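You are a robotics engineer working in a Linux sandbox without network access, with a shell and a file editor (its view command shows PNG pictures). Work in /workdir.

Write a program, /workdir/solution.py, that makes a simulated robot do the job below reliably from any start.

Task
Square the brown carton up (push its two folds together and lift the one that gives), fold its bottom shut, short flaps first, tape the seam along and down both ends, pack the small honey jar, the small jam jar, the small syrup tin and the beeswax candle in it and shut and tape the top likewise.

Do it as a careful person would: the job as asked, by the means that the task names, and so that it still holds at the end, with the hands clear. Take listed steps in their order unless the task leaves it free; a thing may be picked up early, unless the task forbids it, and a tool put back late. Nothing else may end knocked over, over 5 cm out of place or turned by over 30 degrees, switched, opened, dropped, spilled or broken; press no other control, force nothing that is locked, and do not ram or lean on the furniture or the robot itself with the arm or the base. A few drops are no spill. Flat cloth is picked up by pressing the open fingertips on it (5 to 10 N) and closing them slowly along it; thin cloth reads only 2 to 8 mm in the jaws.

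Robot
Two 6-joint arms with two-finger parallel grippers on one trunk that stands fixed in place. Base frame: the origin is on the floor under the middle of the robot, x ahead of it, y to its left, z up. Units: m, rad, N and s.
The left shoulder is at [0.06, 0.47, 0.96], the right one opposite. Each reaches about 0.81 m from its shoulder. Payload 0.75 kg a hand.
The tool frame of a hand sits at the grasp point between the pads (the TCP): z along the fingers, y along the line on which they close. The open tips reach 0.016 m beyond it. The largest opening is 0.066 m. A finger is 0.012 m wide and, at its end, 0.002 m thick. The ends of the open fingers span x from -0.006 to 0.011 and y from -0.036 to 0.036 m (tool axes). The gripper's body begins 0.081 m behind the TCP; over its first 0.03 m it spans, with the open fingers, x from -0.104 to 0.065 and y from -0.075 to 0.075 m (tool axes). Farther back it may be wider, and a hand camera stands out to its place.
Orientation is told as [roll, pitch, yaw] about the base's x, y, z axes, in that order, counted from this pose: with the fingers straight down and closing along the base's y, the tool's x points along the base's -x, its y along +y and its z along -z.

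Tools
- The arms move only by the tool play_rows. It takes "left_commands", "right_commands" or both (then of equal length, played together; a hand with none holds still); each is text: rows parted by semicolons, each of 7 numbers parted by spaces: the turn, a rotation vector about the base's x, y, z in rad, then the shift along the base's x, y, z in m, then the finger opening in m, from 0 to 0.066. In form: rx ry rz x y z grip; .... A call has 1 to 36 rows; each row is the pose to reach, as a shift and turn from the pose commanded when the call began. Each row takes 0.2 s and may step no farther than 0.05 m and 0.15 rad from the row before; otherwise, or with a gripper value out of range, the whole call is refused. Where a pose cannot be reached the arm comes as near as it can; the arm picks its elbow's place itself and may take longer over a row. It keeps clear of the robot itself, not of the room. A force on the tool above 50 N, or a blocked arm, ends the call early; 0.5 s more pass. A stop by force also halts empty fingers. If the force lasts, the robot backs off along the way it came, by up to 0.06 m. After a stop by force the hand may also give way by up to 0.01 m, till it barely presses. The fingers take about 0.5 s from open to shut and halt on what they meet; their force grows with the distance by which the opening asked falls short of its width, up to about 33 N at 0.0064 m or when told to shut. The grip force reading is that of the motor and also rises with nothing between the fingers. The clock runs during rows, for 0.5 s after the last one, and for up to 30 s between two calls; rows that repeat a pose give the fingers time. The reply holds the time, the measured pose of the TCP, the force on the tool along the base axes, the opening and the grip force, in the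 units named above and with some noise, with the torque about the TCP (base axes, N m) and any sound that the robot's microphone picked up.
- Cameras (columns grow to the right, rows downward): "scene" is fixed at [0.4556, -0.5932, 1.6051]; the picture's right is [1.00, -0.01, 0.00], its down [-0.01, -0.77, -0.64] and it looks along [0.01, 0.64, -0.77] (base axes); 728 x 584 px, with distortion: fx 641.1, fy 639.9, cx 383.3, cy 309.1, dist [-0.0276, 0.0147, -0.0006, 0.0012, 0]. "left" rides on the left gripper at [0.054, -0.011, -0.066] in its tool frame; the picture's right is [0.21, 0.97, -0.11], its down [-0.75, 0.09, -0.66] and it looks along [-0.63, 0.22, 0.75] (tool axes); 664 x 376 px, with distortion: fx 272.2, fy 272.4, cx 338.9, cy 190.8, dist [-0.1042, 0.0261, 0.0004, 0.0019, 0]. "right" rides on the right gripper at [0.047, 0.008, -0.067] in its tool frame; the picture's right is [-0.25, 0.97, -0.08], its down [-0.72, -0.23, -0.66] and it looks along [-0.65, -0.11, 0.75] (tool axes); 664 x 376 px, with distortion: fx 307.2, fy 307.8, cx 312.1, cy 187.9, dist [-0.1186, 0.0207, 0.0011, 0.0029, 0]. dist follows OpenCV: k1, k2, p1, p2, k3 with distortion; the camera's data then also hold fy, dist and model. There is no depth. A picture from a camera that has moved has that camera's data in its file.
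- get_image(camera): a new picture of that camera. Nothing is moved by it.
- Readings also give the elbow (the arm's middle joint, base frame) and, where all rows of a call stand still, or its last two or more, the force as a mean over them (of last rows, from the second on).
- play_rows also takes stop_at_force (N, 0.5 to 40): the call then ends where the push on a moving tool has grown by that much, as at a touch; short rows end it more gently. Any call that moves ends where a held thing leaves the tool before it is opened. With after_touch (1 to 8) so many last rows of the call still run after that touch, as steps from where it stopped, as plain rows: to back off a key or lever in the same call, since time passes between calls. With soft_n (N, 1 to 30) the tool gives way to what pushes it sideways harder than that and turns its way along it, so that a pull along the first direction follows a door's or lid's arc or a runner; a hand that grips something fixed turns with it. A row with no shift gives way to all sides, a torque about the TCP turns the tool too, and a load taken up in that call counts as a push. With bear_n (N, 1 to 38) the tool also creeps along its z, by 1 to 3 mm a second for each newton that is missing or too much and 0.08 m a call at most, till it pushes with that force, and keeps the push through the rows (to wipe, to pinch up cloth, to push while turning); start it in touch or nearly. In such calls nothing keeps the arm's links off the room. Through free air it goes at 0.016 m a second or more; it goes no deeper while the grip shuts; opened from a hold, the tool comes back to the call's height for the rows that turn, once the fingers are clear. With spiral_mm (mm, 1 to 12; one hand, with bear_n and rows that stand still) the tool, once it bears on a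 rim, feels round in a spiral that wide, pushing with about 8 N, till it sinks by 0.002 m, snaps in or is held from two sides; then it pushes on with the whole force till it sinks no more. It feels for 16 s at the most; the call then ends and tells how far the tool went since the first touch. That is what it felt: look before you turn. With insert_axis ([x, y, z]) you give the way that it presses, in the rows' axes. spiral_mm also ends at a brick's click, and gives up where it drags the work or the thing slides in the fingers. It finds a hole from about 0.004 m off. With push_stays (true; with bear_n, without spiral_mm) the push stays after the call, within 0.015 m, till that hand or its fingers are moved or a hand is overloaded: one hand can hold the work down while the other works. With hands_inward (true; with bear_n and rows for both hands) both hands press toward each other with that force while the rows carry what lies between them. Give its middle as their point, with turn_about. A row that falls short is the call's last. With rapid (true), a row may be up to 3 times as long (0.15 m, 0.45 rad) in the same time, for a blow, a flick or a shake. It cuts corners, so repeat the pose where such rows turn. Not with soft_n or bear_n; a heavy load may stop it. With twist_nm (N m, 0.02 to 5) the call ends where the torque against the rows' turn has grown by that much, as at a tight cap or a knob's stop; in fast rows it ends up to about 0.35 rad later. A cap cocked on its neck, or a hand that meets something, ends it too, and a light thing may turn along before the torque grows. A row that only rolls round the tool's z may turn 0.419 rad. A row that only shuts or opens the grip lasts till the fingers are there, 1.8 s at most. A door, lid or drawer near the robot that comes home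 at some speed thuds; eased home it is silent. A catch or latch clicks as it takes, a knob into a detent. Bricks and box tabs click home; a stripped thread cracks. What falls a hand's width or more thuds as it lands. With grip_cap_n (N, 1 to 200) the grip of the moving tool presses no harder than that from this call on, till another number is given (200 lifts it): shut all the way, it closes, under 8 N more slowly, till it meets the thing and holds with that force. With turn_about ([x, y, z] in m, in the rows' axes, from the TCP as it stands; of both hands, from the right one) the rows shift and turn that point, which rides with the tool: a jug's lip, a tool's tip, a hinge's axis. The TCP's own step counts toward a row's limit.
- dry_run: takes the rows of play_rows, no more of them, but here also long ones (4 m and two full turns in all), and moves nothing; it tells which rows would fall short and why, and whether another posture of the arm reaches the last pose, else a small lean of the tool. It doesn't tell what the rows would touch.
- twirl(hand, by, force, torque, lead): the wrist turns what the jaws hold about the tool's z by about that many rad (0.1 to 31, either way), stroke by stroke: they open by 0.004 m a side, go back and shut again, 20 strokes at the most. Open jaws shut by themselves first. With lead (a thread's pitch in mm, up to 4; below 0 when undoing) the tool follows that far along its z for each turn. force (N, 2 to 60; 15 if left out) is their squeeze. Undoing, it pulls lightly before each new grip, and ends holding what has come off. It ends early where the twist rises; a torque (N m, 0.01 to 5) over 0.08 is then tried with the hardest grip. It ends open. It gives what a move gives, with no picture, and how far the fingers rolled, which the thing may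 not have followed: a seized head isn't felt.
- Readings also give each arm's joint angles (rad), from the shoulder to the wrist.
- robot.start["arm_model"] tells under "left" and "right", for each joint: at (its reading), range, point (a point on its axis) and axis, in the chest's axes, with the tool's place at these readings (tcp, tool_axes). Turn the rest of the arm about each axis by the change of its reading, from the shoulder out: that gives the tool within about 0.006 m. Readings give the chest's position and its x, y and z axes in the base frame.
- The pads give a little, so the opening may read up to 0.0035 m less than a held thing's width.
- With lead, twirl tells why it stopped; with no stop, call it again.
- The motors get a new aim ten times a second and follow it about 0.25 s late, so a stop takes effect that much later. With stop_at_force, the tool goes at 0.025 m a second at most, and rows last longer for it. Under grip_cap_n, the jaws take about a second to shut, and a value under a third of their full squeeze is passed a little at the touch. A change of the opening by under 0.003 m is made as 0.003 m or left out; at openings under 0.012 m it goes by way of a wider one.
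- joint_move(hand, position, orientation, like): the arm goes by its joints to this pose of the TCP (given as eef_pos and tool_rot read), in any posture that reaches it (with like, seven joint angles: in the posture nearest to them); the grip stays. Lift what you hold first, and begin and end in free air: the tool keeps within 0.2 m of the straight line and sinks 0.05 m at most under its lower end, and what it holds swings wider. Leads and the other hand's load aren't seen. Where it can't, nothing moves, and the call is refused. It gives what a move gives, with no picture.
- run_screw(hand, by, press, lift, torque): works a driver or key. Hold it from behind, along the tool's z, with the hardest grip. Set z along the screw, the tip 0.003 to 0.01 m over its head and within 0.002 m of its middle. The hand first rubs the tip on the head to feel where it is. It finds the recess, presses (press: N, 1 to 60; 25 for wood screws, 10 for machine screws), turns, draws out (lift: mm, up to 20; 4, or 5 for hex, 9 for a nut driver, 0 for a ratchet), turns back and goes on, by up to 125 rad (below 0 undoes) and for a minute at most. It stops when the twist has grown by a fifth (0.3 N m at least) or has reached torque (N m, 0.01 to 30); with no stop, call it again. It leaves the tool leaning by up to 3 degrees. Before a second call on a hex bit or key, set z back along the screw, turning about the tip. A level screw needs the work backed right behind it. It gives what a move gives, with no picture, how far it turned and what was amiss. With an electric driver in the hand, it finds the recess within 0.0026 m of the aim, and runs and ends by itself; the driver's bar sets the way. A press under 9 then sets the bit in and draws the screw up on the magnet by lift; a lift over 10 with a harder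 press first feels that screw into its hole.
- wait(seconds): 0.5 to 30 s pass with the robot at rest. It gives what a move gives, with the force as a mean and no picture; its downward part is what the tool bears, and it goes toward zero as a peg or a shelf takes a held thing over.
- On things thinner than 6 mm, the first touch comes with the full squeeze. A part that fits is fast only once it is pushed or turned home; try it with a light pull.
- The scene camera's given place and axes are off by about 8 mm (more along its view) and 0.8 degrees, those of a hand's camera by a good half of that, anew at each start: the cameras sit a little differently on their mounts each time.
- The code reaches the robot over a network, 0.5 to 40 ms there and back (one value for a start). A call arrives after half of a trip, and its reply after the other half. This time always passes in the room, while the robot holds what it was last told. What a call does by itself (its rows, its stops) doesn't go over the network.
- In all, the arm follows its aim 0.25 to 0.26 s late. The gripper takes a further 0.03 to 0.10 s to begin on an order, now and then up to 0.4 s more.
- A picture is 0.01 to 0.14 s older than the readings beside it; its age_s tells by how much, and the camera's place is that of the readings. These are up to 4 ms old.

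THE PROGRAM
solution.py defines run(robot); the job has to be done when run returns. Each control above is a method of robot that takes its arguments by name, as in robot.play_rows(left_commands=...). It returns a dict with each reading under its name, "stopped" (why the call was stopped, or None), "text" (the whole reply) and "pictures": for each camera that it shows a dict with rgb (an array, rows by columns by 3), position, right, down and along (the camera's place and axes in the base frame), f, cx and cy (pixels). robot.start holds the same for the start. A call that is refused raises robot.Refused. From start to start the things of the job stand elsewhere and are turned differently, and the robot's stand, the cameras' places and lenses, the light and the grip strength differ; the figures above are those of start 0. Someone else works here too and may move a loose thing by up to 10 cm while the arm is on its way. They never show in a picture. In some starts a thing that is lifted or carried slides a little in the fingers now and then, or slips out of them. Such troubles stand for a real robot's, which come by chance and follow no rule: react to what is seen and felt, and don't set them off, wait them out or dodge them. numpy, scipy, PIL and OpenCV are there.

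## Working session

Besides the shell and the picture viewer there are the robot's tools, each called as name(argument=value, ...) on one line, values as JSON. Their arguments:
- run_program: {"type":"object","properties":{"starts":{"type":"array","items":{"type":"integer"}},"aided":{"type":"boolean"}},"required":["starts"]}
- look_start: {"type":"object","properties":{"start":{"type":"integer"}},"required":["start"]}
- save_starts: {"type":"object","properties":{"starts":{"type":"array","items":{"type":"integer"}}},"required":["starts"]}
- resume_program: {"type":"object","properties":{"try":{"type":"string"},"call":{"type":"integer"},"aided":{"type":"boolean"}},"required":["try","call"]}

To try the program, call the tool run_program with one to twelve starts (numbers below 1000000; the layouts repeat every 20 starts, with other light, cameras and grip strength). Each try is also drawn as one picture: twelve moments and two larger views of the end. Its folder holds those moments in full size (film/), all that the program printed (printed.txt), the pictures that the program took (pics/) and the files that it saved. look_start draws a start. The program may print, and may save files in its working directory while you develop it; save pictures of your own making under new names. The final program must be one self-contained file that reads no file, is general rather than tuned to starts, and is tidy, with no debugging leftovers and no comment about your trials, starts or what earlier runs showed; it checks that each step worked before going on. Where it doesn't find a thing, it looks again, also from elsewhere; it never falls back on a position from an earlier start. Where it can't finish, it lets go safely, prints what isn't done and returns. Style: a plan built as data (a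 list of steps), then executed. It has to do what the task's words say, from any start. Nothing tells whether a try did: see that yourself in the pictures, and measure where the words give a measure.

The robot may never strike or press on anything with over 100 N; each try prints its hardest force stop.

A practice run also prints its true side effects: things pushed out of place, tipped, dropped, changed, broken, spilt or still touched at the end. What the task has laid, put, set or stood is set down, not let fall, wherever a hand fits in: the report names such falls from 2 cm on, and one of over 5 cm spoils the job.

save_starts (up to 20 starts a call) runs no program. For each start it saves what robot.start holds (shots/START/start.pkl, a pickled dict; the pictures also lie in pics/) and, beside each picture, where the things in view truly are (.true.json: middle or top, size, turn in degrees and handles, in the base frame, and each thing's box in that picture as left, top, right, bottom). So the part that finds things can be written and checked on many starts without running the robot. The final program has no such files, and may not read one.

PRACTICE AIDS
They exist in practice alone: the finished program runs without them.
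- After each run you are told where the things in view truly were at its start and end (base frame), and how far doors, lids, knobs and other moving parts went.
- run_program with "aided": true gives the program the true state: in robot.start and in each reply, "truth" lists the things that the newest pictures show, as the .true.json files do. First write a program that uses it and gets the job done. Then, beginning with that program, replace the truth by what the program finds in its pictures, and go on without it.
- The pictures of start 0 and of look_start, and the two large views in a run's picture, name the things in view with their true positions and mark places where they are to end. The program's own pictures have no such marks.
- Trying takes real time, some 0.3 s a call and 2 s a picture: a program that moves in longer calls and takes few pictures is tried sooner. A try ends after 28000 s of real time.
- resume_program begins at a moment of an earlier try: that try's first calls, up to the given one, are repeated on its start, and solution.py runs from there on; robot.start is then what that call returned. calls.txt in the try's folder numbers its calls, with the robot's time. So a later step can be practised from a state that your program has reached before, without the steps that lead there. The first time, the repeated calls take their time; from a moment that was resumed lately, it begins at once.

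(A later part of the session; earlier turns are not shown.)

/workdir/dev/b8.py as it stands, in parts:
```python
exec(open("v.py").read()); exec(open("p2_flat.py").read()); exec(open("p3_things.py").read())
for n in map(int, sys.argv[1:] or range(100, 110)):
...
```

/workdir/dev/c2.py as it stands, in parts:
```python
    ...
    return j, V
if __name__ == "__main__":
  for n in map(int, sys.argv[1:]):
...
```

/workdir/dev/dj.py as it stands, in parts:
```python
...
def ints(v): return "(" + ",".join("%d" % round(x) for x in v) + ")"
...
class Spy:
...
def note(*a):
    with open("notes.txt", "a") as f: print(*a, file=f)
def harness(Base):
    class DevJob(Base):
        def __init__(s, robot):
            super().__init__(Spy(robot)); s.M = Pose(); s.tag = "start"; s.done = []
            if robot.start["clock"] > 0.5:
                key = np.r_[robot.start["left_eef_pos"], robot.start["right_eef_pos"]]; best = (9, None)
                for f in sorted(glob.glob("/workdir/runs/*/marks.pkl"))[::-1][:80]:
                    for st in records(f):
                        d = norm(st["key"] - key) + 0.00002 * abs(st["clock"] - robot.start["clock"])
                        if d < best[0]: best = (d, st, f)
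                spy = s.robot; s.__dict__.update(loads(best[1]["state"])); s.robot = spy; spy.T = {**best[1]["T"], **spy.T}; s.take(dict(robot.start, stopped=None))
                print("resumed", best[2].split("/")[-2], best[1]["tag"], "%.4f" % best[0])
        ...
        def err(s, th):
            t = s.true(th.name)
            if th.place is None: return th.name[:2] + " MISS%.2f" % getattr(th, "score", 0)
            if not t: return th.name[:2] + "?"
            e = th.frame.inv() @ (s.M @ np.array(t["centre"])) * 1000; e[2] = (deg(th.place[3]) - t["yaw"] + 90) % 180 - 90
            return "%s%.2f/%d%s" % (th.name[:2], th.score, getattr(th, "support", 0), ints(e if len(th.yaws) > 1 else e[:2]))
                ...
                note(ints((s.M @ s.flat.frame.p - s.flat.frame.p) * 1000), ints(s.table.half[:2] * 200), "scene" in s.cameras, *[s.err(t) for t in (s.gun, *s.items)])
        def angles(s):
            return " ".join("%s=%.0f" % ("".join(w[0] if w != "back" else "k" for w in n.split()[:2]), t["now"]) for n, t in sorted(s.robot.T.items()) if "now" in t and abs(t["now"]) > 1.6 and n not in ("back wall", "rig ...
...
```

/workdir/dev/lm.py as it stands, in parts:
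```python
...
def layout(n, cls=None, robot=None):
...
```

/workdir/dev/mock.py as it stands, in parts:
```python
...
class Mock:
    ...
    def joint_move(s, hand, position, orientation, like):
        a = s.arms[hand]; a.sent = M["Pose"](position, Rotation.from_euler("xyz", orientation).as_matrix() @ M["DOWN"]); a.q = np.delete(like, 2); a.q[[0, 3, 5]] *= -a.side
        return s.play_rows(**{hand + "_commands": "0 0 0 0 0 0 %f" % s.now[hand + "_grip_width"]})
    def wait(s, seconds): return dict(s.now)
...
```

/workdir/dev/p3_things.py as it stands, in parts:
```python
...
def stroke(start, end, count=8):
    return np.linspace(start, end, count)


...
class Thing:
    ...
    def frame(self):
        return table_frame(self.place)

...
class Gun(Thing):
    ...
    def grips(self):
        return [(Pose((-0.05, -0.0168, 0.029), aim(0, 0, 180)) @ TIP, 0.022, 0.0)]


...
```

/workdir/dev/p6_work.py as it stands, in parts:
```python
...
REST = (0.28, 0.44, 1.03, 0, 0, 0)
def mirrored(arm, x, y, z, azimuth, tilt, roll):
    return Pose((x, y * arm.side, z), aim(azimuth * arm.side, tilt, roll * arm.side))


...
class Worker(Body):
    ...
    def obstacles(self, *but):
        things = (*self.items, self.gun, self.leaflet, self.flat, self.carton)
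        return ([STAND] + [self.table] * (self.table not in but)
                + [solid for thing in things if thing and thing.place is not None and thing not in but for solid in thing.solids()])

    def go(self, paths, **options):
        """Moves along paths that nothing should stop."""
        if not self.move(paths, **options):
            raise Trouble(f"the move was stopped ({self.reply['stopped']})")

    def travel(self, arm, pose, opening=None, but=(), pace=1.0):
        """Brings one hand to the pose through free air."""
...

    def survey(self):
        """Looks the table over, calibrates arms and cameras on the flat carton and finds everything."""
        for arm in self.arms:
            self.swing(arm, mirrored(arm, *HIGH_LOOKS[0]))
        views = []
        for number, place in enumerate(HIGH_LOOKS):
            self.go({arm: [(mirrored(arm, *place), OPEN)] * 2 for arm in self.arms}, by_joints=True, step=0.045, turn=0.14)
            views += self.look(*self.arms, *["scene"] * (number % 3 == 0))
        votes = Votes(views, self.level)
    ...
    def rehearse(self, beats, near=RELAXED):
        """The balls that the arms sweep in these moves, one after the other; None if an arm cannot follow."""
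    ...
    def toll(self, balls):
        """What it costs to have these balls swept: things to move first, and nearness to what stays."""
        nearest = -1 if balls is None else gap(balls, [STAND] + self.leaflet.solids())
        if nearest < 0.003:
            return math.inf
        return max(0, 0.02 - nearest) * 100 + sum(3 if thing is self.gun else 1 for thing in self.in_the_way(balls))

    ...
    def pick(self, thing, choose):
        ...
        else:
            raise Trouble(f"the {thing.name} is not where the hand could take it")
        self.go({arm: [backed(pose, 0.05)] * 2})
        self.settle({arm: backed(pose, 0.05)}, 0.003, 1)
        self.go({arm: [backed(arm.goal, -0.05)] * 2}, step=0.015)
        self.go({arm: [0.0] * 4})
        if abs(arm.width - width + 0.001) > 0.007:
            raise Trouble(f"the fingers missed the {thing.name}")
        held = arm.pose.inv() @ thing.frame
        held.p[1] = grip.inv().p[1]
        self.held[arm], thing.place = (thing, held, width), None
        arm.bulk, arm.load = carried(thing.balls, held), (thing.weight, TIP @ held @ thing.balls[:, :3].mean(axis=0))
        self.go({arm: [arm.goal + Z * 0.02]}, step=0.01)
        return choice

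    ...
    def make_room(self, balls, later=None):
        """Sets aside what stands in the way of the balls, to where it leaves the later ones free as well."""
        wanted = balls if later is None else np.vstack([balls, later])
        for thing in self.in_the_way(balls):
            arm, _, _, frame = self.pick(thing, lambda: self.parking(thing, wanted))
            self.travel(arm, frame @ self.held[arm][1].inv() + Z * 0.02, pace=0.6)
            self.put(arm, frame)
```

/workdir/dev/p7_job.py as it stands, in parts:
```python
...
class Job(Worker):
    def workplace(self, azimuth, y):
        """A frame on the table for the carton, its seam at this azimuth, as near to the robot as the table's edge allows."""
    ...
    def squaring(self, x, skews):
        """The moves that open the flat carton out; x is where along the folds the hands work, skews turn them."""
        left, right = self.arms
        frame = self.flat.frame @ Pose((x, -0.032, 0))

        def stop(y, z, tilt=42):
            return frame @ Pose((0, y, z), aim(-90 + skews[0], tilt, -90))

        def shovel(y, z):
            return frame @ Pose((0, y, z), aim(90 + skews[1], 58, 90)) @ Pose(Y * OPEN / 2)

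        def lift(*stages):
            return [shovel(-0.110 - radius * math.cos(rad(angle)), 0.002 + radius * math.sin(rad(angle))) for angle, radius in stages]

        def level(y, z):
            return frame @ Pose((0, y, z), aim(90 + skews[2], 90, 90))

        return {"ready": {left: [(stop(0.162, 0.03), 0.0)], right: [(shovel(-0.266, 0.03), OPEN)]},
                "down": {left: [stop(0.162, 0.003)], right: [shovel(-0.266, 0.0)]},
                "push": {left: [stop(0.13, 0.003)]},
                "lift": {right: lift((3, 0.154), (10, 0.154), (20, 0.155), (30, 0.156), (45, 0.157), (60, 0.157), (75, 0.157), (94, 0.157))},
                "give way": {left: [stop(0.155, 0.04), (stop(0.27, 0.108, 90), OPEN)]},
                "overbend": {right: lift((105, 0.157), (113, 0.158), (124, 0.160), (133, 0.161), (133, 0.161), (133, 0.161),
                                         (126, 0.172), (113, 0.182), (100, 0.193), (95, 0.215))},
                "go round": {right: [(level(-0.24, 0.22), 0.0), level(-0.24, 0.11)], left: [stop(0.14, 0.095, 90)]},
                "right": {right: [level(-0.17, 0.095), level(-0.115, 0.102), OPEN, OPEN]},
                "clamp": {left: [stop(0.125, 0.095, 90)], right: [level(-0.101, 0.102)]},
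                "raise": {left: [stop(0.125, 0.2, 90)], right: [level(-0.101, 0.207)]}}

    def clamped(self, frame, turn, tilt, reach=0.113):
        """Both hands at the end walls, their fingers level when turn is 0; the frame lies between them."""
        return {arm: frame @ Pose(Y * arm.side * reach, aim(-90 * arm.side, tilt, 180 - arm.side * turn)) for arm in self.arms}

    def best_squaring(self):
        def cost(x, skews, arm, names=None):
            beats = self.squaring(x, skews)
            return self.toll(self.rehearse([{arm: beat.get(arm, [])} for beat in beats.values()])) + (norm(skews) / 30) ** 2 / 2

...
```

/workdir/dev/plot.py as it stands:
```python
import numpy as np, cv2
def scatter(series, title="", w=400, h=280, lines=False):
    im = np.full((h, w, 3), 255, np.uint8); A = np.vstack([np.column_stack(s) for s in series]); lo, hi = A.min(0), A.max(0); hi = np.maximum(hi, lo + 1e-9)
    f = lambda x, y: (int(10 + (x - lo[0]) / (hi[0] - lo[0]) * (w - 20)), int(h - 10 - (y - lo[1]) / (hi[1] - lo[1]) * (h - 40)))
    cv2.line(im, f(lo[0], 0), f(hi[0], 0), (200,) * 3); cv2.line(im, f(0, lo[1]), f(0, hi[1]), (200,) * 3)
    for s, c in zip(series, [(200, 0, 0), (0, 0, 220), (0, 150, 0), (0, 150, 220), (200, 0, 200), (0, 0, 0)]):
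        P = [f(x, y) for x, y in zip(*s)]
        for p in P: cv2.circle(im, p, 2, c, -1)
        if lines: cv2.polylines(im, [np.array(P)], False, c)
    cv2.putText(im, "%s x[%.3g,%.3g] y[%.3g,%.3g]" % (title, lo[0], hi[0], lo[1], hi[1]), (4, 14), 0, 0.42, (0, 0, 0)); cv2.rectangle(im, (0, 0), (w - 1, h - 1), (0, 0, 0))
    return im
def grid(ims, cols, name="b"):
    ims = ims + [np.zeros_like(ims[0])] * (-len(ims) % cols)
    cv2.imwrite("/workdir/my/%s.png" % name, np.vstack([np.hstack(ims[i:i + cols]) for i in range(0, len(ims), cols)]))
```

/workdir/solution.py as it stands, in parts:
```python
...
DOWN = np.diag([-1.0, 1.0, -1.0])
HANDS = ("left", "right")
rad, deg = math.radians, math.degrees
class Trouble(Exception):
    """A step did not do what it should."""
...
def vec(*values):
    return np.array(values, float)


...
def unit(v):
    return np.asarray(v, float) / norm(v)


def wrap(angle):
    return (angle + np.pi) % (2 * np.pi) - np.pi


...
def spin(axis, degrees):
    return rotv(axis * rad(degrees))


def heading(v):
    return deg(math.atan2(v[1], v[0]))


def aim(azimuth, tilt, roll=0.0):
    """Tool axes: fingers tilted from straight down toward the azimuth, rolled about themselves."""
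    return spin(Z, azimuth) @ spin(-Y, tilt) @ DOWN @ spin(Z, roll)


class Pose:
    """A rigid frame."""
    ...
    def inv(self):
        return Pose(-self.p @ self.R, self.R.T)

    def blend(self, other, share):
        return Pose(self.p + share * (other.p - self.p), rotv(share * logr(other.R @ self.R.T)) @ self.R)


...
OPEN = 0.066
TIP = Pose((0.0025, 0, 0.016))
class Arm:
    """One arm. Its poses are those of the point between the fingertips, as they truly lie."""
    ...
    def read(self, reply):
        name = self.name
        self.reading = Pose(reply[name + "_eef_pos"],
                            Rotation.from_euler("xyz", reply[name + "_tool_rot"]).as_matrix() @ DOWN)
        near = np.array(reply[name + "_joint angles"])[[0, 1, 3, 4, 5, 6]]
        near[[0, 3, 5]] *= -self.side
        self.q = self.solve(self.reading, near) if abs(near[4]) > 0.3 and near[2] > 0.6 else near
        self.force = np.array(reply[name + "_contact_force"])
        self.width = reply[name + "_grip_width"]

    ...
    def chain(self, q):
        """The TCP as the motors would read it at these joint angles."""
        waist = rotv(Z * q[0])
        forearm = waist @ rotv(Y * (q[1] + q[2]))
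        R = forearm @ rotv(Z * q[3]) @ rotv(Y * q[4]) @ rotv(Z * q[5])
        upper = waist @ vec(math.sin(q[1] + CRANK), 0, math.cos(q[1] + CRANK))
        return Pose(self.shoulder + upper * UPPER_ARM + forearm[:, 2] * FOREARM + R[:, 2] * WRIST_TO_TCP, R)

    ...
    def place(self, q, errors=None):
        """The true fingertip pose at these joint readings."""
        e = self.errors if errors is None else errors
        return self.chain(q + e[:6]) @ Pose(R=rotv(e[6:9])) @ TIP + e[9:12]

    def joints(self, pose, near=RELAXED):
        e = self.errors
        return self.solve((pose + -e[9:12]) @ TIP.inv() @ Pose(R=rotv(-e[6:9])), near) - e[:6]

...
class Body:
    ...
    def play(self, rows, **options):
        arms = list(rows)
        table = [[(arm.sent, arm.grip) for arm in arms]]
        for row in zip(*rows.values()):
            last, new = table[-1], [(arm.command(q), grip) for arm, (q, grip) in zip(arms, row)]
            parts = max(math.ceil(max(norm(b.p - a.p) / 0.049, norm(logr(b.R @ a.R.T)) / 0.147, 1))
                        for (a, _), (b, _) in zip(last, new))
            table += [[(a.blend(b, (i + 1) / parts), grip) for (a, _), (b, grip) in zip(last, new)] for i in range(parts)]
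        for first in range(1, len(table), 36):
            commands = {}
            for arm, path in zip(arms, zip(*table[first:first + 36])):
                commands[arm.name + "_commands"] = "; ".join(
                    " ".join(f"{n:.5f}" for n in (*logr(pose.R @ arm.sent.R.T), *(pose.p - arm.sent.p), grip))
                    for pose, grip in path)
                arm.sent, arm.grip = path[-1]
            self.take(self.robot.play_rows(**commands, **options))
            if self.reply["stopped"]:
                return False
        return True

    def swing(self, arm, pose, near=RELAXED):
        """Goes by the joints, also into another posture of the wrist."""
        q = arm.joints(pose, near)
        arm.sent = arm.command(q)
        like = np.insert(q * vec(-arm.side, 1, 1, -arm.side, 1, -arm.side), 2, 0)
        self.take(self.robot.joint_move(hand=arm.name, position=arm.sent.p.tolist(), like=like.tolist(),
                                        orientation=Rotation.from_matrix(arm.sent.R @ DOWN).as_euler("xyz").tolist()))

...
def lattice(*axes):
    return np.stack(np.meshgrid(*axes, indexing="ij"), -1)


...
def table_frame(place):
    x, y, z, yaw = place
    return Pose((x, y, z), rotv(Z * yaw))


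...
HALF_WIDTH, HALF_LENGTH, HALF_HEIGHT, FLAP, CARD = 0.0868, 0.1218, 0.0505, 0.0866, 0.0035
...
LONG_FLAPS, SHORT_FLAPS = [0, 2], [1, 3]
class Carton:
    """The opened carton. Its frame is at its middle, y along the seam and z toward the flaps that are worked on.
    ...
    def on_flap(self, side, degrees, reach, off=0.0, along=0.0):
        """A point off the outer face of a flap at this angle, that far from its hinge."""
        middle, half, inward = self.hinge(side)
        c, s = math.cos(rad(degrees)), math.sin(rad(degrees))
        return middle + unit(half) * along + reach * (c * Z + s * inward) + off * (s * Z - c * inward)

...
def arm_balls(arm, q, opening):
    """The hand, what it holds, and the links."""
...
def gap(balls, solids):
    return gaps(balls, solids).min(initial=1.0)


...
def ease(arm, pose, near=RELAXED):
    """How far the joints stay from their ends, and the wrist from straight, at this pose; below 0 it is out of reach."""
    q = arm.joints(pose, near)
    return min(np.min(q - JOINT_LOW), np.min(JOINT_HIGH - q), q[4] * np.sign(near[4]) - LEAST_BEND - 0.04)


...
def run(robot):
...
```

```bash
cd /workdir/dev; python3 - <<'E'
s = open("p3_things.py").read()
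s = s.replace("return [(Pose((-0.05, -0.0168, 0.029), aim(0, 0, 180)) @ TIP, 0.022, 0.0)]", "return [(Pose((-0.05, -0.0168, 0.029), aim(turn, 0, 180)) @ TIP, 0.022, abs(turn) / 20) for turn in (0, 6, -6, 11, -11)]")
open("p3_things.py", "w").write(s)
s = open("p6_work.py").read()
s = s.replace("3 if thing is self.gun else 1 for", "3 if thing is self.gun else 0.1 for")
s = s.replace('''        held = arm.pose.inv() @ thing.frame
        held.p[1] = grip.inv().p[1]
''', '''        hand = thing.frame.inv() @ arm.pose
        askew = 0 if thing.is_round else (heading(hand.R[:, 1]) + 45) % 90 - 45
        closing = hand.R[:, 1]
        held = Pose(hand.p + closing * (closing @ (grip.p - hand.p)), spin(Z, -askew) @ hand.R).inv()
''')
s = s.replace('''    def survey(self):''', '''    def look_at(self, arm, target, distance, pitch=40, turn=0):
        """Brings the hand's camera to see the target between the open fingertips, and takes a picture."""
        solids = self.obstacles()
        for steeper, more in itertools.product((0, 10, 20, 30), (0, 15, -15, 30, -30)):
            turned = aim(heading(target - arm.shoulder) + (turn + more) * arm.side, 62 - pitch - steeper)
            pose = Pose(target, turned) @ Pose(vec(0.47, 0, -0.88) * (distance - 0.095))
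            if ease(arm, pose) > 0.05 and gap(arm_balls(arm, arm.joints(pose), OPEN), solids) > 0.02:
                self.travel(arm, pose, OPEN)
                break
        return self.look(arm)

    def survey(self):''')
open("p6_work.py", "w").write(s)
s = open("p7_job.py").read()
s = s.replace("stop(0.14, 0.095, 90)", "stop(0.14, 0.098, 90)").replace("level(-0.115, 0.102)", "level(-0.115, 0.1)").replace('''[stop(0.125, 0.095, 90)], right: [level(-0.101, 0.102)]''', '''[stop(0.125, 0.098, 90)], right: [level(-0.101, 0.1)]''').replace("level(-0.101, 0.207)", "level(-0.101, 0.202)").replace(", names=None", "")
s += '''
    def square_up(self):
        cost, x, skews = self.best_squaring()
        if cost == math.inf:
            raise Trouble("the hands do not reach both folds")
        beats = self.squaring(x, skews)
        stand = self.workplace(90, -0.02)
        grip = stand @ Pose((0.01, 0, HALF_HEIGHT + FLAP - x))
        stages = [self.clamped(grip + Z * 0.065, turn, 90) for turn in range(-90, 1, 15)]
        stages += [self.clamped(grip + Z * height, 0, 72) for height in (0.02, -0.003)]
        turning = {arm: [stage[arm] for stage in stages] for arm in self.arms}
        parting = {arm: [pose] for arm, pose in self.clamped(grip, 0, 72, 0.15).items()}
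        self.make_room(np.vstack([self.rehearse([*beats.values(), turning, parting]), self.working_room(),
                                  np.c_[self.flat.frame @ stroke((-0.12, -0.3, 0.02), (0.12, -0.3, 0.02), 16), [0.02] * 16]]))
        self.mark("parked")
        for arm, [(pose, opening)] in beats["ready"].items():
            self.travel(arm, pose, opening)
        self.go({arm: [pose + Z * 0.008] * 2 for arm, [pose] in beats["down"].items()}); self.say("over", F=self.flat.frame)
        self.go(beats["down"], step=0.004); self.say("down", F=self.flat.frame)
        self.go(beats["push"], step=0.006); self.say("push", F=self.flat.frame); self.look(*self.arms)
        flat, self.flat.place = self.flat.frame, None
        for name, beat in list(beats.items())[3:]:
            self.go(beat, step=0.014 if name in ("lift", "overbend", "right") else 0.03); self.say(name, F=flat)
            if name in ("lift", "go round"): self.look(*self.arms, "scene")
        self.go(turning); self.say("turned", F=stand)
        self.go(parting, step=0.006); self.say("free", [])
        self.carton = Carton(np.r_[stand.p, 0])

    def working_room(self):
        """Balls that cover the table where the carton is worked on."""
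        spots = lattice(np.linspace(-0.07, 0.07, 4), np.linspace(-0.17, 0.17, 8), [0.04]).reshape(-1, 3)
        frames = [self.workplace(azimuth, y) for azimuth, y in ((90, -0.02), (109, -0.045), (128, -0.07))]
        return np.vstack([np.c_[frame @ spots, np.full(len(spots), 0.045)] for frame in frames])

    def inspect(self):
        target = self.carton.frame @ (Z * 0.04)
        views = [view for arm in self.arms for view in self.look_at(arm, target, 0.33)] + self.look("scene")
        self.track(views)

    def on_short_flap(self, arm, angle, frame=None):
        side = 2 - arm.side
        tilt = np.interp(angle, (0, 90, 150), (38, 30, 23))
        return (frame or self.carton.frame) @ Pose(self.carton.on_flap(side, angle, 0.055, 0.003), aim(-90 * arm.side, tilt))

    def fold_short_flaps(self):
        carton = self.carton
        self.inspect()
        for arm in self.arms:
            self.travel(arm, self.on_short_flap(arm, deg(carton.flaps[2 - arm.side]) - 20), 0.0)
        carton.shear[:] = 0
        for angles in ((0, 20, 40, 60), (75, 90), (105, 120)):
            self.go({arm: [self.on_short_flap(arm, angle) for angle in angles] for arm in self.arms}, step=0.008); self.say("s%d" % angles[-1], F=carton.frame)
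        start, goal = carton.frame, self.workplace(128, -0.07)
        carton.place = np.r_[goal.p, rad(38)]
        self.go({arm: [self.on_short_flap(arm, 120, start.blend(carton.frame, i / 6)) for i in range(1, 7)] for arm in self.arms}, step=0.012, turn=0.07); self.say("turn", F=carton.frame)
        self.go({arm: [self.on_short_flap(arm, angle) for angle in (135, 150, 150)] for arm in self.arms}, step=0.008); self.say("s150", F=carton.frame)
        self.go({arm: [self.on_short_flap(arm, angle) for angle in (120, 90, 60)] for arm in self.arms}); self.say("rel", [])
        carton.flaps[SHORT_FLAPS] = rad(85)
'''
open("p7_job.py", "w").write(s)
s = open("dj.py").read()
s = s.replace("def harness(Base):", '''def true_carton(T, M, like):
    """carton model from the truth, with the conventions of the model like"""
    k = {n: M @ np.array(T[n + " wall"]["centre"]) for n in ("left", "right", "back")}; c = (k["left"] + k["right"]) / 2; F = like.frame
    ey = unit(k["left"] - k["right"]); sy = np.sign(ey @ F.R[:, 1]); u = unit(k["back"] - c); su = np.sign(u @ F.R[:, 0])
    C = Carton(np.r_[c[:2], like.place[2], rad(heading(ey * sy) - 90)]); C.on_flaps, C.lying = like.on_flaps, like.lying; C.shear[0] = math.asin(u @ ey * su * sy)
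    end = "bottom" if like.on_flaps else "top"; names = [("back", "front")[int(su < 0)], ("left", "right")[int(sy < 0)], ("back", "front")[int(su > 0)], ("left", "right")[int(sy > 0)]]
    C.flaps = np.radians([T.get(f"{n} {end} flap", dict(now=0))["now"] for n in names]); C.dz = c[2] - C.frame.p[2]
    return C
def cdiff(C, D): return "%s yaw%.0f sh%.0f/%.0f fl%s/%s" % (ints((C.place - D.place)[:3] @ table_frame(D.place).R * 1000), deg(wrap(C.place[3] - D.place[3])), deg(C.shear[0]), deg(D.shear[0]), ints(np.degrees(C.flaps)), ints(np.degrees(D.flaps)))
def harness(Base):''')
s = s.replace("        def angles(s):", '''        def track(s, views, **k):
            if not hasattr(Base, "track"): D = true_carton(s.robot.T, s.M, s.carton); note("guess", cdiff(s.carton, D), "dz%.0f" % (D.dz * 1000)); s.carton.__dict__.update(D.__dict__); return
            r = super().track(views, **k)
            if s.robot.T: note("track", cdiff(s.carton, true_carton(s.robot.T, s.M, s.carton)), r)
            return r
        def pick(s, th, choose):
            r = super().pick(th, choose); note("picked", th.name, r[0].name, "w%.3f" % r[0].width, "score %.2f" % th.score); return r
        def find_again(s, th, views, radius):
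            ok = super().find_again(th, views, radius); note("again", len(views), ok, s.err(th)); return ok
        def angles(s):''')
s += '''def dev_run(robot, *steps):
    j = harness(Job)(robot)
    try:
        for name in steps:
            if name not in j.done: getattr(j, name.split(":")[0])(*name.split(":")[2:]); j.done.append(name); j.mark(name)
    except (Trouble, robot.Refused) as e: print("TROUBLE", name, str(e)[:200], [f.lineno for f in traceback.extract_tb(e.__traceback__)][1:]); note("TROUBLE", e)
    return j
'''
open("dj.py", "w").write(s)
E
cat > mkd <<'E'
#!/bin/bash
# mkd step step ... : dev solution that runs these Job methods
cd /workdir/dev; s=""; for a in "$@"; do s="$s, \"$a\""; done; (cat p[0-9]_*.py dj.py; echo "def run(robot): dev_run(robot$s)") > ../solution.py; python3 -m py_compile ../solution.py; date
E
chmod +x mkd; cat > mj.py <<'E'
"""ideal mock of the job on true layouts: mj.py 'step step' layouts"""
exec(open("/workdir/dev/lm.py").read())
class Mock:
    class Refused(Exception): pass
    def boot(s): s.now = dict(s.start); s.arms = {h: Arm(h, s.start) for h in HANDS}; s.t = 0
    def play_rows(s, **k):
        for h, a in s.arms.items():
            if h + "_commands" in k:
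                rows = k[h + "_commands"].split(";"); real = getattr(s.j, h); q = real.q_sent.copy(); P = real.chain(q); q[[0, 3, 5]] *= -a.side; w = float(rows[-1].split()[6])
                s.now.update({h + "_eef_pos": list(P.p), h + "_tool_rot": list(Rotation.from_matrix(P.R @ DOWN.T).as_euler("xyz")), h + "_joint angles": list(np.insert(q, 2, 0)), h + "_grip_width": max(w, s.j.between.get(h, 0))})
        s.t += 0.5 + 0.2 * len(rows); s.now["clock"] = s.t; s.now["text"] = "heard: rip snap"
        return dict(s.now)
    def joint_move(s, hand, **k): return s.play_rows(**{hand + "_commands": "0 0 0 0 0 0 %f" % s.now[hand + "_grip_width"]})
    def wait(s, seconds): return dict(s.now)
class MJ(Job):
    def look(s, *e): return []
    def find_again(s, *a): return True
    def track(s, *a, **k): return True
    def say(s, *a, **k): pass
    def mark(s, *a): pass
    def pick(s, th, choose):
        def c():
            r = choose(); s.between[r[0].name] = r[2]; return r
        p = th.place.copy(); r = super().pick(th, c); s.log.append(th.name[:3] + ints(p[:2] * 100)); return r
    def put(s, arm, frame, *a, **k):
        super().put(arm, frame, *a, **k); s.between[arm.name] = 0; s.log[-1] += ints(frame.p[:2] * 100)
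if os.path.exists("/workdir/dev/mj_extra.py"): exec(open("/workdir/dev/mj_extra.py").read())
def mock(n, steps):
    r = Mock(); j = layout(n, MJ, r); r.boot(); r.j = j; j.between = {}; j.log = []; t = time.time()
    try:
        for a in j.arms: j.swing(a, mirrored(a, *REST))
        for name in steps: getattr(j, name.split(":")[0])(*name.split(":")[2:])
        print(n, "ok %.0fs/%.0fs" % (r.t, time.time() - t), *j.log, flush=True)
    except Trouble as e: print(n, name, e, ["%s:%d" % (f.name, f.lineno) for f in traceback.extract_tb(e.__traceback__) if "p7" in f.filename or "p6" in f.filename or "p8" in f.filename], *j.log, flush=True)
    return j
if __name__ == "__main__" and len(sys.argv) > 1 and sys.argv[0].endswith("mj.py"):
    for n in map(int, sys.argv[2:] or range(20)): mock(n, sys.argv[1].split())
E
python3 mj.py "square_up fold_short_flaps inspect" $(seq 10 19) > /tmp/o1 2>&1 & python3 mj.py "square_up fold_short_flaps inspect" $(seq 0 9); wait; cat /tmp/o1
```

```text
0 fold_short_flaps the right arm does not reach [ 0.517 -0.13   0.955] (joints [ 0.44  1.07  0.21  0.6   1.93 -1.59]) ['fold_short_flaps:116', 'go:54'] hon(40,28)(56,29) jam(42,-26)(46,-39) can(57,-24)(67,-45)
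1 ok 100s/6s jam(47,22)(41,36) can(49,-32)(38,-36)
2 ok 116s/8s hon(53,17)(64,26) syr(36,23)(34,26) can(29,-34)(25,-34)
3 ok 101s/6s hon(55,-18)(58,-42) can(48,-19)(49,-45)
4 ok 116s/7s hon(52,-23)(62,-27) syr(47,38)(37,39) can(35,-26)(34,-31)
5 ok 102s/5s jam(39,18)(37,26) syr(57,20)(46,36)
6 ok 118s/11s jam(53,-22)(52,-42) syr(41,32)(31,33) tap(59,-35)(67,-37)
7 ok 104s/5s jam(48,26)(43,36) syr(30,-39)(28,-37)
8 ok 89s/4s hon(37,-32)(47,-55)
9 ok 117s/7s hon(39,23)(34,27) jam(47,24)(47,33) syr(37,-34)(34,-48)
10 ok 101s/6s syr(55,26)(65,29) can(38,-32)(55,-42)
11 ok 101s/6s hon(37,-36)(29,-43) can(44,16)(56,23)
12 fold_short_flaps the right arm does not reach [ 0.535 -0.127  0.892] (joints [ 0.47  1.16  0.21  0.47  1.84 -1.65]) ['fold_short_flaps:114', 'go:54'] syr(47,-34)(40,-43)
13 ok 103s/6s hon(37,-34)(49,-39) can(45,25)(46,35)
14 ok 103s/6s syr(39,31)(37,35) can(30,-29)(37,-36)
15 ok 102s/6s hon(36,-37)(44,-52) can(51,20)(56,30)
16 ok 102s/5s jam(44,-29)(35,-34) syr(35,28)(31,32)
17 ok 102s/5s hon(54,20)(47,35) jam(36,-37)(47,-43)
18 ok 100s/6s syr(58,-30)(64,-31) can(41,34)(32,33)
19 ok 120s/7s hon(47,24)(46,36) jam(54,16)(35,26) can(41,-32)(35,-43)
```

```bash
cd /workdir/dev && wc -l p*.py dj.py mj.py w.py && cat p0_core.py p1_sight.py
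```

```text
  292 p0_core.py
   73 p1_sight.py
  152 p2_flat.py
  296 p3_things.py
   58 p4_carton.py
   87 p5_robot.py
  271 p6_work.py
  117 p7_job.py
   14 plot.py
  103 dj.py
   37 mj.py
   29 w.py
 1529 total
import heapq
import itertools
import math

import cv2
import numpy as np
from scipy.optimize import least_squares
from scipy.spatial.transform import Rotation

X, Y, Z = np.eye(3)
DOWN = np.diag([-1.0, 1.0, -1.0])
HANDS = ("left", "right")
rad, deg = math.radians, math.degrees


class Trouble(Exception):
    """A step did not do what it should."""


# ---------------------------------------------------------------- geometry

def vec(*values):
    return np.array(values, float)


def norm(v):
    return float(np.linalg.norm(v))


def unit(v):
    return np.asarray(v, float) / norm(v)


def wrap(angle):
    return (angle + np.pi) % (2 * np.pi) - np.pi


def rotv(v):
    return cv2.Rodrigues(np.asarray(v, float))[0]


def logr(turn):
    return Rotation.from_matrix(turn).as_rotvec()


def spin(axis, degrees):
    return rotv(axis * rad(degrees))


def heading(v):
    return deg(math.atan2(v[1], v[0]))


def aim(azimuth, tilt, roll=0.0):
    """Tool axes: fingers tilted from straight down toward the azimuth, rolled about themselves."""
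    return spin(Z, azimuth) @ spin(-Y, tilt) @ DOWN @ spin(Z, roll)


class Pose:
    """A rigid frame."""

    def __init__(self, p=(0, 0, 0), R=np.eye(3)):
        self.p, self.R = np.array(p, float), R

    def __matmul__(self, other):
        if isinstance(other, Pose):
            return Pose(self.p + self.R @ other.p, self.R @ other.R)
        return self.p + np.asarray(other, float) @ self.R.T

    def __add__(self, shift):
        return Pose(self.p + shift, self.R)

    def inv(self):
        return Pose(-self.p @ self.R, self.R.T)

    def blend(self, other, share):
        return Pose(self.p + share * (other.p - self.p), rotv(share * logr(other.R @ self.R.T)) @ self.R)


# ---------------------------------------------------------------- arms

UPPER_ARM, FOREARM, WRIST_TO_TCP, CRANK = 0.30585, 0.3, 0.1998, 0.19595
JOINT_LOW = vec(-3.0, -1.75, 0.33, -3.0, -1.80, -3.02)
JOINT_HIGH = vec(3.0, 1.20, 3.05, 3.0, 2.17, 3.02)
JOINT_PACE = vec(0.07, 0.07, 0.08, 0.11, 0.11, 0.13)
JOINT_SWEEP = vec(0.6, 0.6, 0.45, 0.2, 0.22, 0.12)
RELAXED = vec(0, 0, 1.6, 0, 1.2, 0)
JOINT_SAG = vec(0, 0.041, 0.025, 0.08, 0.03, 0)
JOINT_DRAG = vec(0.003, 0.007, 0.009, 0.0027, 0.0045, 0.0036)
JOINT_DRAG_BY_LEVER = vec(0, 0.023, 0, 0, 0, 0)
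JOINT_STIFFNESS = vec(200, 265, 227, 30, 60, 20)
LEAST_BEND = 0.16
OPEN = 0.066
TIP = Pose((0.0025, 0, 0.016))


class Arm:
    """One arm. Its poses are those of the point between the fingertips, as they truly lie."""

    def __init__(self, name, start):
        self.name = name
        self.side = 1 if name == "left" else -1
        self.shoulder = vec(0.06, 0.47 * self.side, 0.96)
        self.errors = np.zeros(12)
        self.load = (0.0, np.zeros(3))
        self.bulk = np.zeros((0, 4))
        self.read(start)
        self.hold_here()
        self.grip = min(self.width, OPEN) if start[name + "_gripper_force"] < 4 else 0.0

    def read(self, reply):
        name = self.name
        self.reading = Pose(reply[name + "_eef_pos"],
                            Rotation.from_euler("xyz", reply[name + "_tool_rot"]).as_matrix() @ DOWN)
        near = np.array(reply[name + "_joint angles"])[[0, 1, 3, 4, 5, 6]]
        near[[0, 3, 5]] *= -self.side
        self.q = self.solve(self.reading, near) if abs(near[4]) > 0.3 and near[2] > 0.6 else near
        self.force = np.array(reply[name + "_contact_force"])
        self.width = reply[name + "_grip_width"]

    def hold_here(self):
        self.sent, self.q_sent, self.lead = self.reading, self.q, np.zeros(6)

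    def levers(self, q, point):
        """The arm of a weight at this point of the tool about each joint."""
        height = (self.chain(q) @ point)[2]
        return np.array([height - (self.chain(q + d) @ point)[2] for d in np.eye(6) * 1e-5]) / 1e-5

    def command(self, q):
        """Takes q as the next aim; returns the pose to ask for, ahead of the joints' friction and sag."""
        self.lead = np.clip(self.lead + (q - self.q_sent) / 0.0015, -1, 1)
        self.q_sent = q
        own = self.levers(q, vec(0, 0, -0.11))
        sag = JOINT_SAG * own + self.load[0] * self.levers(q, self.load[1]) / JOINT_STIFFNESS
        return self.chain(q - sag + self.lead * (JOINT_DRAG + JOINT_DRAG_BY_LEVER * np.abs(own)))

    def chain(self, q):
        """The TCP as the motors would read it at these joint angles."""
        waist = rotv(Z * q[0])
        forearm = waist @ rotv(Y * (q[1] + q[2]))
        R = forearm @ rotv(Z * q[3]) @ rotv(Y * q[4]) @ rotv(Z * q[5])
        upper = waist @ vec(math.sin(q[1] + CRANK), 0, math.cos(q[1] + CRANK))
        return Pose(self.shoulder + upper * UPPER_ARM + forearm[:, 2] * FOREARM + R[:, 2] * WRIST_TO_TCP, R)

    def solve(self, tcp, near):
        wrist = tcp.p - tcp.R[:, 2] * WRIST_TO_TCP - self.shoulder
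        d = min(max(norm(wrist), 0.05), UPPER_ARM + FOREARM - 1e-5)
        waist = math.atan2(wrist[1], wrist[0])
        lift = (math.atan2(norm(wrist[:2]), wrist[2]) - CRANK
                - math.acos((UPPER_ARM ** 2 + d * d - FOREARM ** 2) / (2 * UPPER_ARM * d)))
        elbow = CRANK + math.acos((d * d - UPPER_ARM ** 2 - FOREARM ** 2) / (2 * UPPER_ARM * FOREARM))
        M = (rotv(Z * waist) @ rotv(Y * (lift + elbow))).T @ tcp.R
        twist, bend = math.atan2(M[1, 2], M[0, 2]), math.acos(min(1.0, max(-1.0, M[2, 2])))
        roll = math.atan2(M[2, 1], -M[2, 0])
        if near[4] < 0:
            twist, bend, roll = wrap(twist + np.pi), -bend, wrap(roll + np.pi)
        return vec(waist, lift, elbow, twist, bend, roll)

    def place(self, q, errors=None):
        """The true fingertip pose at these joint readings."""
        e = self.errors if errors is None else errors
        return self.chain(q + e[:6]) @ Pose(R=rotv(e[6:9])) @ TIP + e[9:12]

    def joints(self, pose, near=RELAXED):
        e = self.errors
        return self.solve((pose + -e[9:12]) @ TIP.inv() @ Pose(R=rotv(-e[6:9])), near) - e[:6]

    def pressing(self, pose, force, point=(0, 0, 0)):
        """The aim that makes the soft joints push with this force where the tool's point is stopped at the pose."""
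        q = self.joints(pose, self.q_sent)
        torque = np.array([(self.place(q + d) @ point - self.place(q) @ point) @ force for d in np.eye(6) * 1e-5]) / 1e-5
        return self.place(q + torque / JOINT_STIFFNESS)

    def reaches(self, pose, near=RELAXED, margin=0.0):
        q = self.joints(pose, near)
        return bool(np.all(q > JOINT_LOW + margin) and np.all(q < JOINT_HIGH - margin))

    @property
    def pose(self):
        return self.place(self.q)

    @property
    def goal(self):
        return self.place(self.q_sent)


class Body:
    """Both arms, moved through lists of waypoints: poses, openings, or (pose, opening) pairs."""

    def __init__(self, robot):
        self.robot = robot
        self.left, self.right = (Arm(name, robot.start) for name in HANDS)
        self.arms = (self.left, self.right)
        self.reply = robot.start

    def move(self, paths, step=0.03, turn=0.12, by_joints=False, **options):
        """Plays the paths in step with each other; tells whether they ran to their end."""
        rows = {arm: [] for arm in paths}
        now = {arm: (arm.goal, arm.q_sent, arm.grip) for arm in paths}
        for i in range(max(map(len, paths.values()))):
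            ends = {}
            for arm, path in paths.items():
                point = path[min(i, len(path) - 1)]
                if not isinstance(point, tuple):
                    point = (point, now[arm][2]) if isinstance(point, Pose) else (now[arm][0], point)
                ends[arm] = point
            count = max(math.ceil(max(norm(end.p - now[arm][0].p) / step,
                                      norm(logr(end.R @ now[arm][0].R.T)) / turn, 1) - 1e-3)
                        for arm, (end, _) in ends.items())
            for _ in range(8):
                legs = {arm: self.leg(arm, *now[arm][:2], ends[arm][0], count, by_joints) for arm in paths}
                haste = max(self.haste(arm, [now[arm][1]] + leg) for arm, leg in legs.items())
                if haste <= 1:
                    break
                count = math.ceil(count * min(haste, 1.6))
            else:
                raise Trouble("a path passes a posture that the wrist cannot follow")
            for arm, leg in legs.items():
                rows[arm] += [(q, ends[arm][1]) for q in leg]
                now[arm] = (ends[arm][0], leg[-1], ends[arm][1])
        return self.play(rows, **options)

    @staticmethod
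    def leg(arm, start, q, end, count, by_joints):
        leg = []
        last = arm.joints(end, q) if by_joints else None
        for i in range(1, count + 1):
            if by_joints:
                leg.append(q + (last - q) * i / count)
            else:
                leg.append(arm.joints(start.blend(end, i / count), leg[-1] if leg else q))
            if (np.any(leg[-1] < np.minimum(JOINT_LOW, q - 1e-3)) or np.any(leg[-1] > np.maximum(JOINT_HIGH, q + 1e-3))
                    or abs(leg[-1][4]) < min(LEAST_BEND, abs(q[4]) - 1e-3)):
                raise Trouble(f"the {arm.name} arm does not reach {end.p.round(3)} (joints {leg[-1].round(2)})")
        return leg

    @staticmethod
    def haste(arm, leg):
        """The largest step of a leg, as a share of what one row may take."""
        poses = [arm.chain(q) for q in leg]
        return max([np.abs(np.diff(leg, axis=0) / (2 * JOINT_PACE)).max()]
                   + [max(norm(b.p - a.p) / 0.047, norm(logr(b.R @ a.R.T)) / 0.143) for a, b in zip(poses, poses[1:])])

    def play(self, rows, **options):
        arms = list(rows)
        table = [[(arm.sent, arm.grip) for arm in arms]]
        for row in zip(*rows.values()):
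            last, new = table[-1], [(arm.command(q), grip) for arm, (q, grip) in zip(arms, row)]
            parts = max(math.ceil(max(norm(b.p - a.p) / 0.049, norm(logr(b.R @ a.R.T)) / 0.147, 1))
                        for (a, _), (b, _) in zip(last, new))
            table += [[(a.blend(b, (i + 1) / parts), grip) for (a, _), (b, grip) in zip(last, new)] for i in range(parts)]
        for first in range(1, len(table), 36):
            commands = {}
            for arm, path in zip(arms, zip(*table[first:first + 36])):
                commands[arm.name + "_commands"] = "; ".join(
                    " ".join(f"{n:.5f}" for n in (*logr(pose.R @ arm.sent.R.T), *(pose.p - arm.sent.p), grip))
                    for pose, grip in path)
                arm.sent, arm.grip = path[-1]
            self.take(self.robot.play_rows(**commands, **options))
            if self.reply["stopped"]:
                return False
        return True

    def swing(self, arm, pose, near=RELAXED):
        """Goes by the joints, also into another posture of the wrist."""
        q = arm.joints(pose, near)
        arm.sent = arm.command(q)
        like = np.insert(q * vec(-arm.side, 1, 1, -arm.side, 1, -arm.side), 2, 0)
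        self.take(self.robot.joint_move(hand=arm.name, position=arm.sent.p.tolist(), like=like.tolist(),
                                        orientation=Rotation.from_matrix(arm.sent.R @ DOWN).as_euler("xyz").tolist()))

    def take(self, reply):
        self.reply = reply
        for arm in self.arms:
            arm.read(reply)
            if reply["stopped"]:
                arm.hold_here()

    def settle(self, targets, tolerance=0.002, tries=3):
        """Trims the commands till the soft arms truly stand at their targets."""
        for _ in range(tries):
            paths = {}
            for arm, target in targets.items():
                shift, turn = target.p - arm.pose.p, logr(target.R @ arm.pose.R.T)
                if norm(shift) > 0.04:
                    raise Trouble(f"the {arm.name} hand is held up")
                if norm(shift) > tolerance or norm(turn) > 12 * tolerance:
                    paths[arm] = [Pose(arm.goal.p + 0.9 * shift, rotv(0.8 * turn) @ arm.goal.R)]
            if not paths:
                return
            self.move(paths)



# ---------------------------------------------------------------- cameras

CARD_TONE = vec(0.19, 0.31, 0.15)


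class Camera:
    """A camera, and what is learnt about it: how it truly sits and in what tone it shows the card."""

    def __init__(self, name, arm=None):
        self.name, self.arm = name, arm
        self.errors = np.zeros(6)
        self.cast = np.zeros(3)


class View:
    """One picture, and where it was taken from."""

    def __init__(self, camera, picture):
        self.camera = camera
        u, _, v = np.linalg.svd(np.column_stack([picture["right"], picture["down"], picture["along"]]))
        self.mount = Pose(picture["position"], u @ v)
        if camera.arm:
            self.mount, self.q = camera.arm.reading.inv() @ self.mount, camera.arm.q
        self.focus = vec(picture["f"], picture.get("fy", picture["f"]))
        self.centre = vec(picture["cx"], picture["cy"])
        self.lens = np.array(picture.get("dist", np.zeros(5)), float)
        self.rgb = np.asarray(picture["rgb"])
        self.smooth = cv2.GaussianBlur(self.rgb.astype(np.float32), (0, 0), 0.8)
        self.size = vec(*self.rgb.shape[1::-1])
        self.free = None

    @property
    def pose(self):
        arm, errors = self.camera.arm, self.camera.errors
        holder = arm.place(self.q) @ TIP.inv() if arm else Pose()
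        return holder @ self.mount @ Pose(errors[:3], rotv(errors[3:]))

    def project(self, points, pose=None):
        """Pixels of the points; far outside the picture for those beside or behind the camera."""
        local = (pose or self.pose).inv() @ points
        ahead = local[..., 2] > 0.4 * np.linalg.norm(local, axis=-1)
        x, y = np.moveaxis(local[..., :2] / np.where(ahead, local[..., 2], 1.0)[..., None], -1, 0)
        k1, k2, p1, p2, k3 = self.lens
        r = x * x + y * y
        swell = 1 + r * (k1 + r * (k2 + r * k3))
        bent = np.stack([x * swell + 2 * p1 * x * y + p2 * (r + 2 * x * x),
                         y * swell + 2 * p2 * x * y + p1 * (r + 2 * y * y)], -1)
        return np.where(ahead[..., None], bent * self.focus + self.centre, -1e4)

    def holds(self, pixels):
        return np.all((pixels > 2) & (pixels < self.size - 3), axis=-1)

    def shows(self, pixels):
        """Whether the pixels lie in the picture and off the robot, which is the grey that reaches in from its border."""
        if self.free is None:
            tones = self.tones(lattice(*map(np.arange, self.size)))
            grey = (greyness(tones) & (tones[..., 2] < 0.15)).astype(np.uint8)
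            _, patches = cv2.connectedComponents(np.pad(cv2.morphologyEx(grey, cv2.MORPH_OPEN, np.ones((5, 5))), 1, constant_values=1))
            self.free = cv2.dilate((patches == patches[0, 0]).astype(np.uint8), np.ones((7, 7)))[1:-1, 1:-1] == 0
        return self.free[tuple(np.moveaxis(np.clip(pixels + 0.5, 0, self.size - 1).astype(int), -1, 0))]

    def colours(self, pixels):
        flat = pixels.reshape(-1, 2).astype(np.float32)
        rows = np.resize(flat, (len(flat) // 256 + 1, 256, 2))
        colours = cv2.remap(self.smooth, rows, None, cv2.INTER_LINEAR, borderMode=cv2.BORDER_REPLICATE)
        return colours.reshape(-1, 3)[:len(flat)].reshape(*pixels.shape[:-1], 3)

    def tones(self, pixels):
        """Logs of red over green, of green over blue and of the brightness, without the camera's cast."""
        red, green, blue = np.moveaxis(np.log(self.colours(pixels) + 4), -1, 0)
        return np.stack([red - green, green - blue, green - math.log(128)], -1) - self.camera.cast
```

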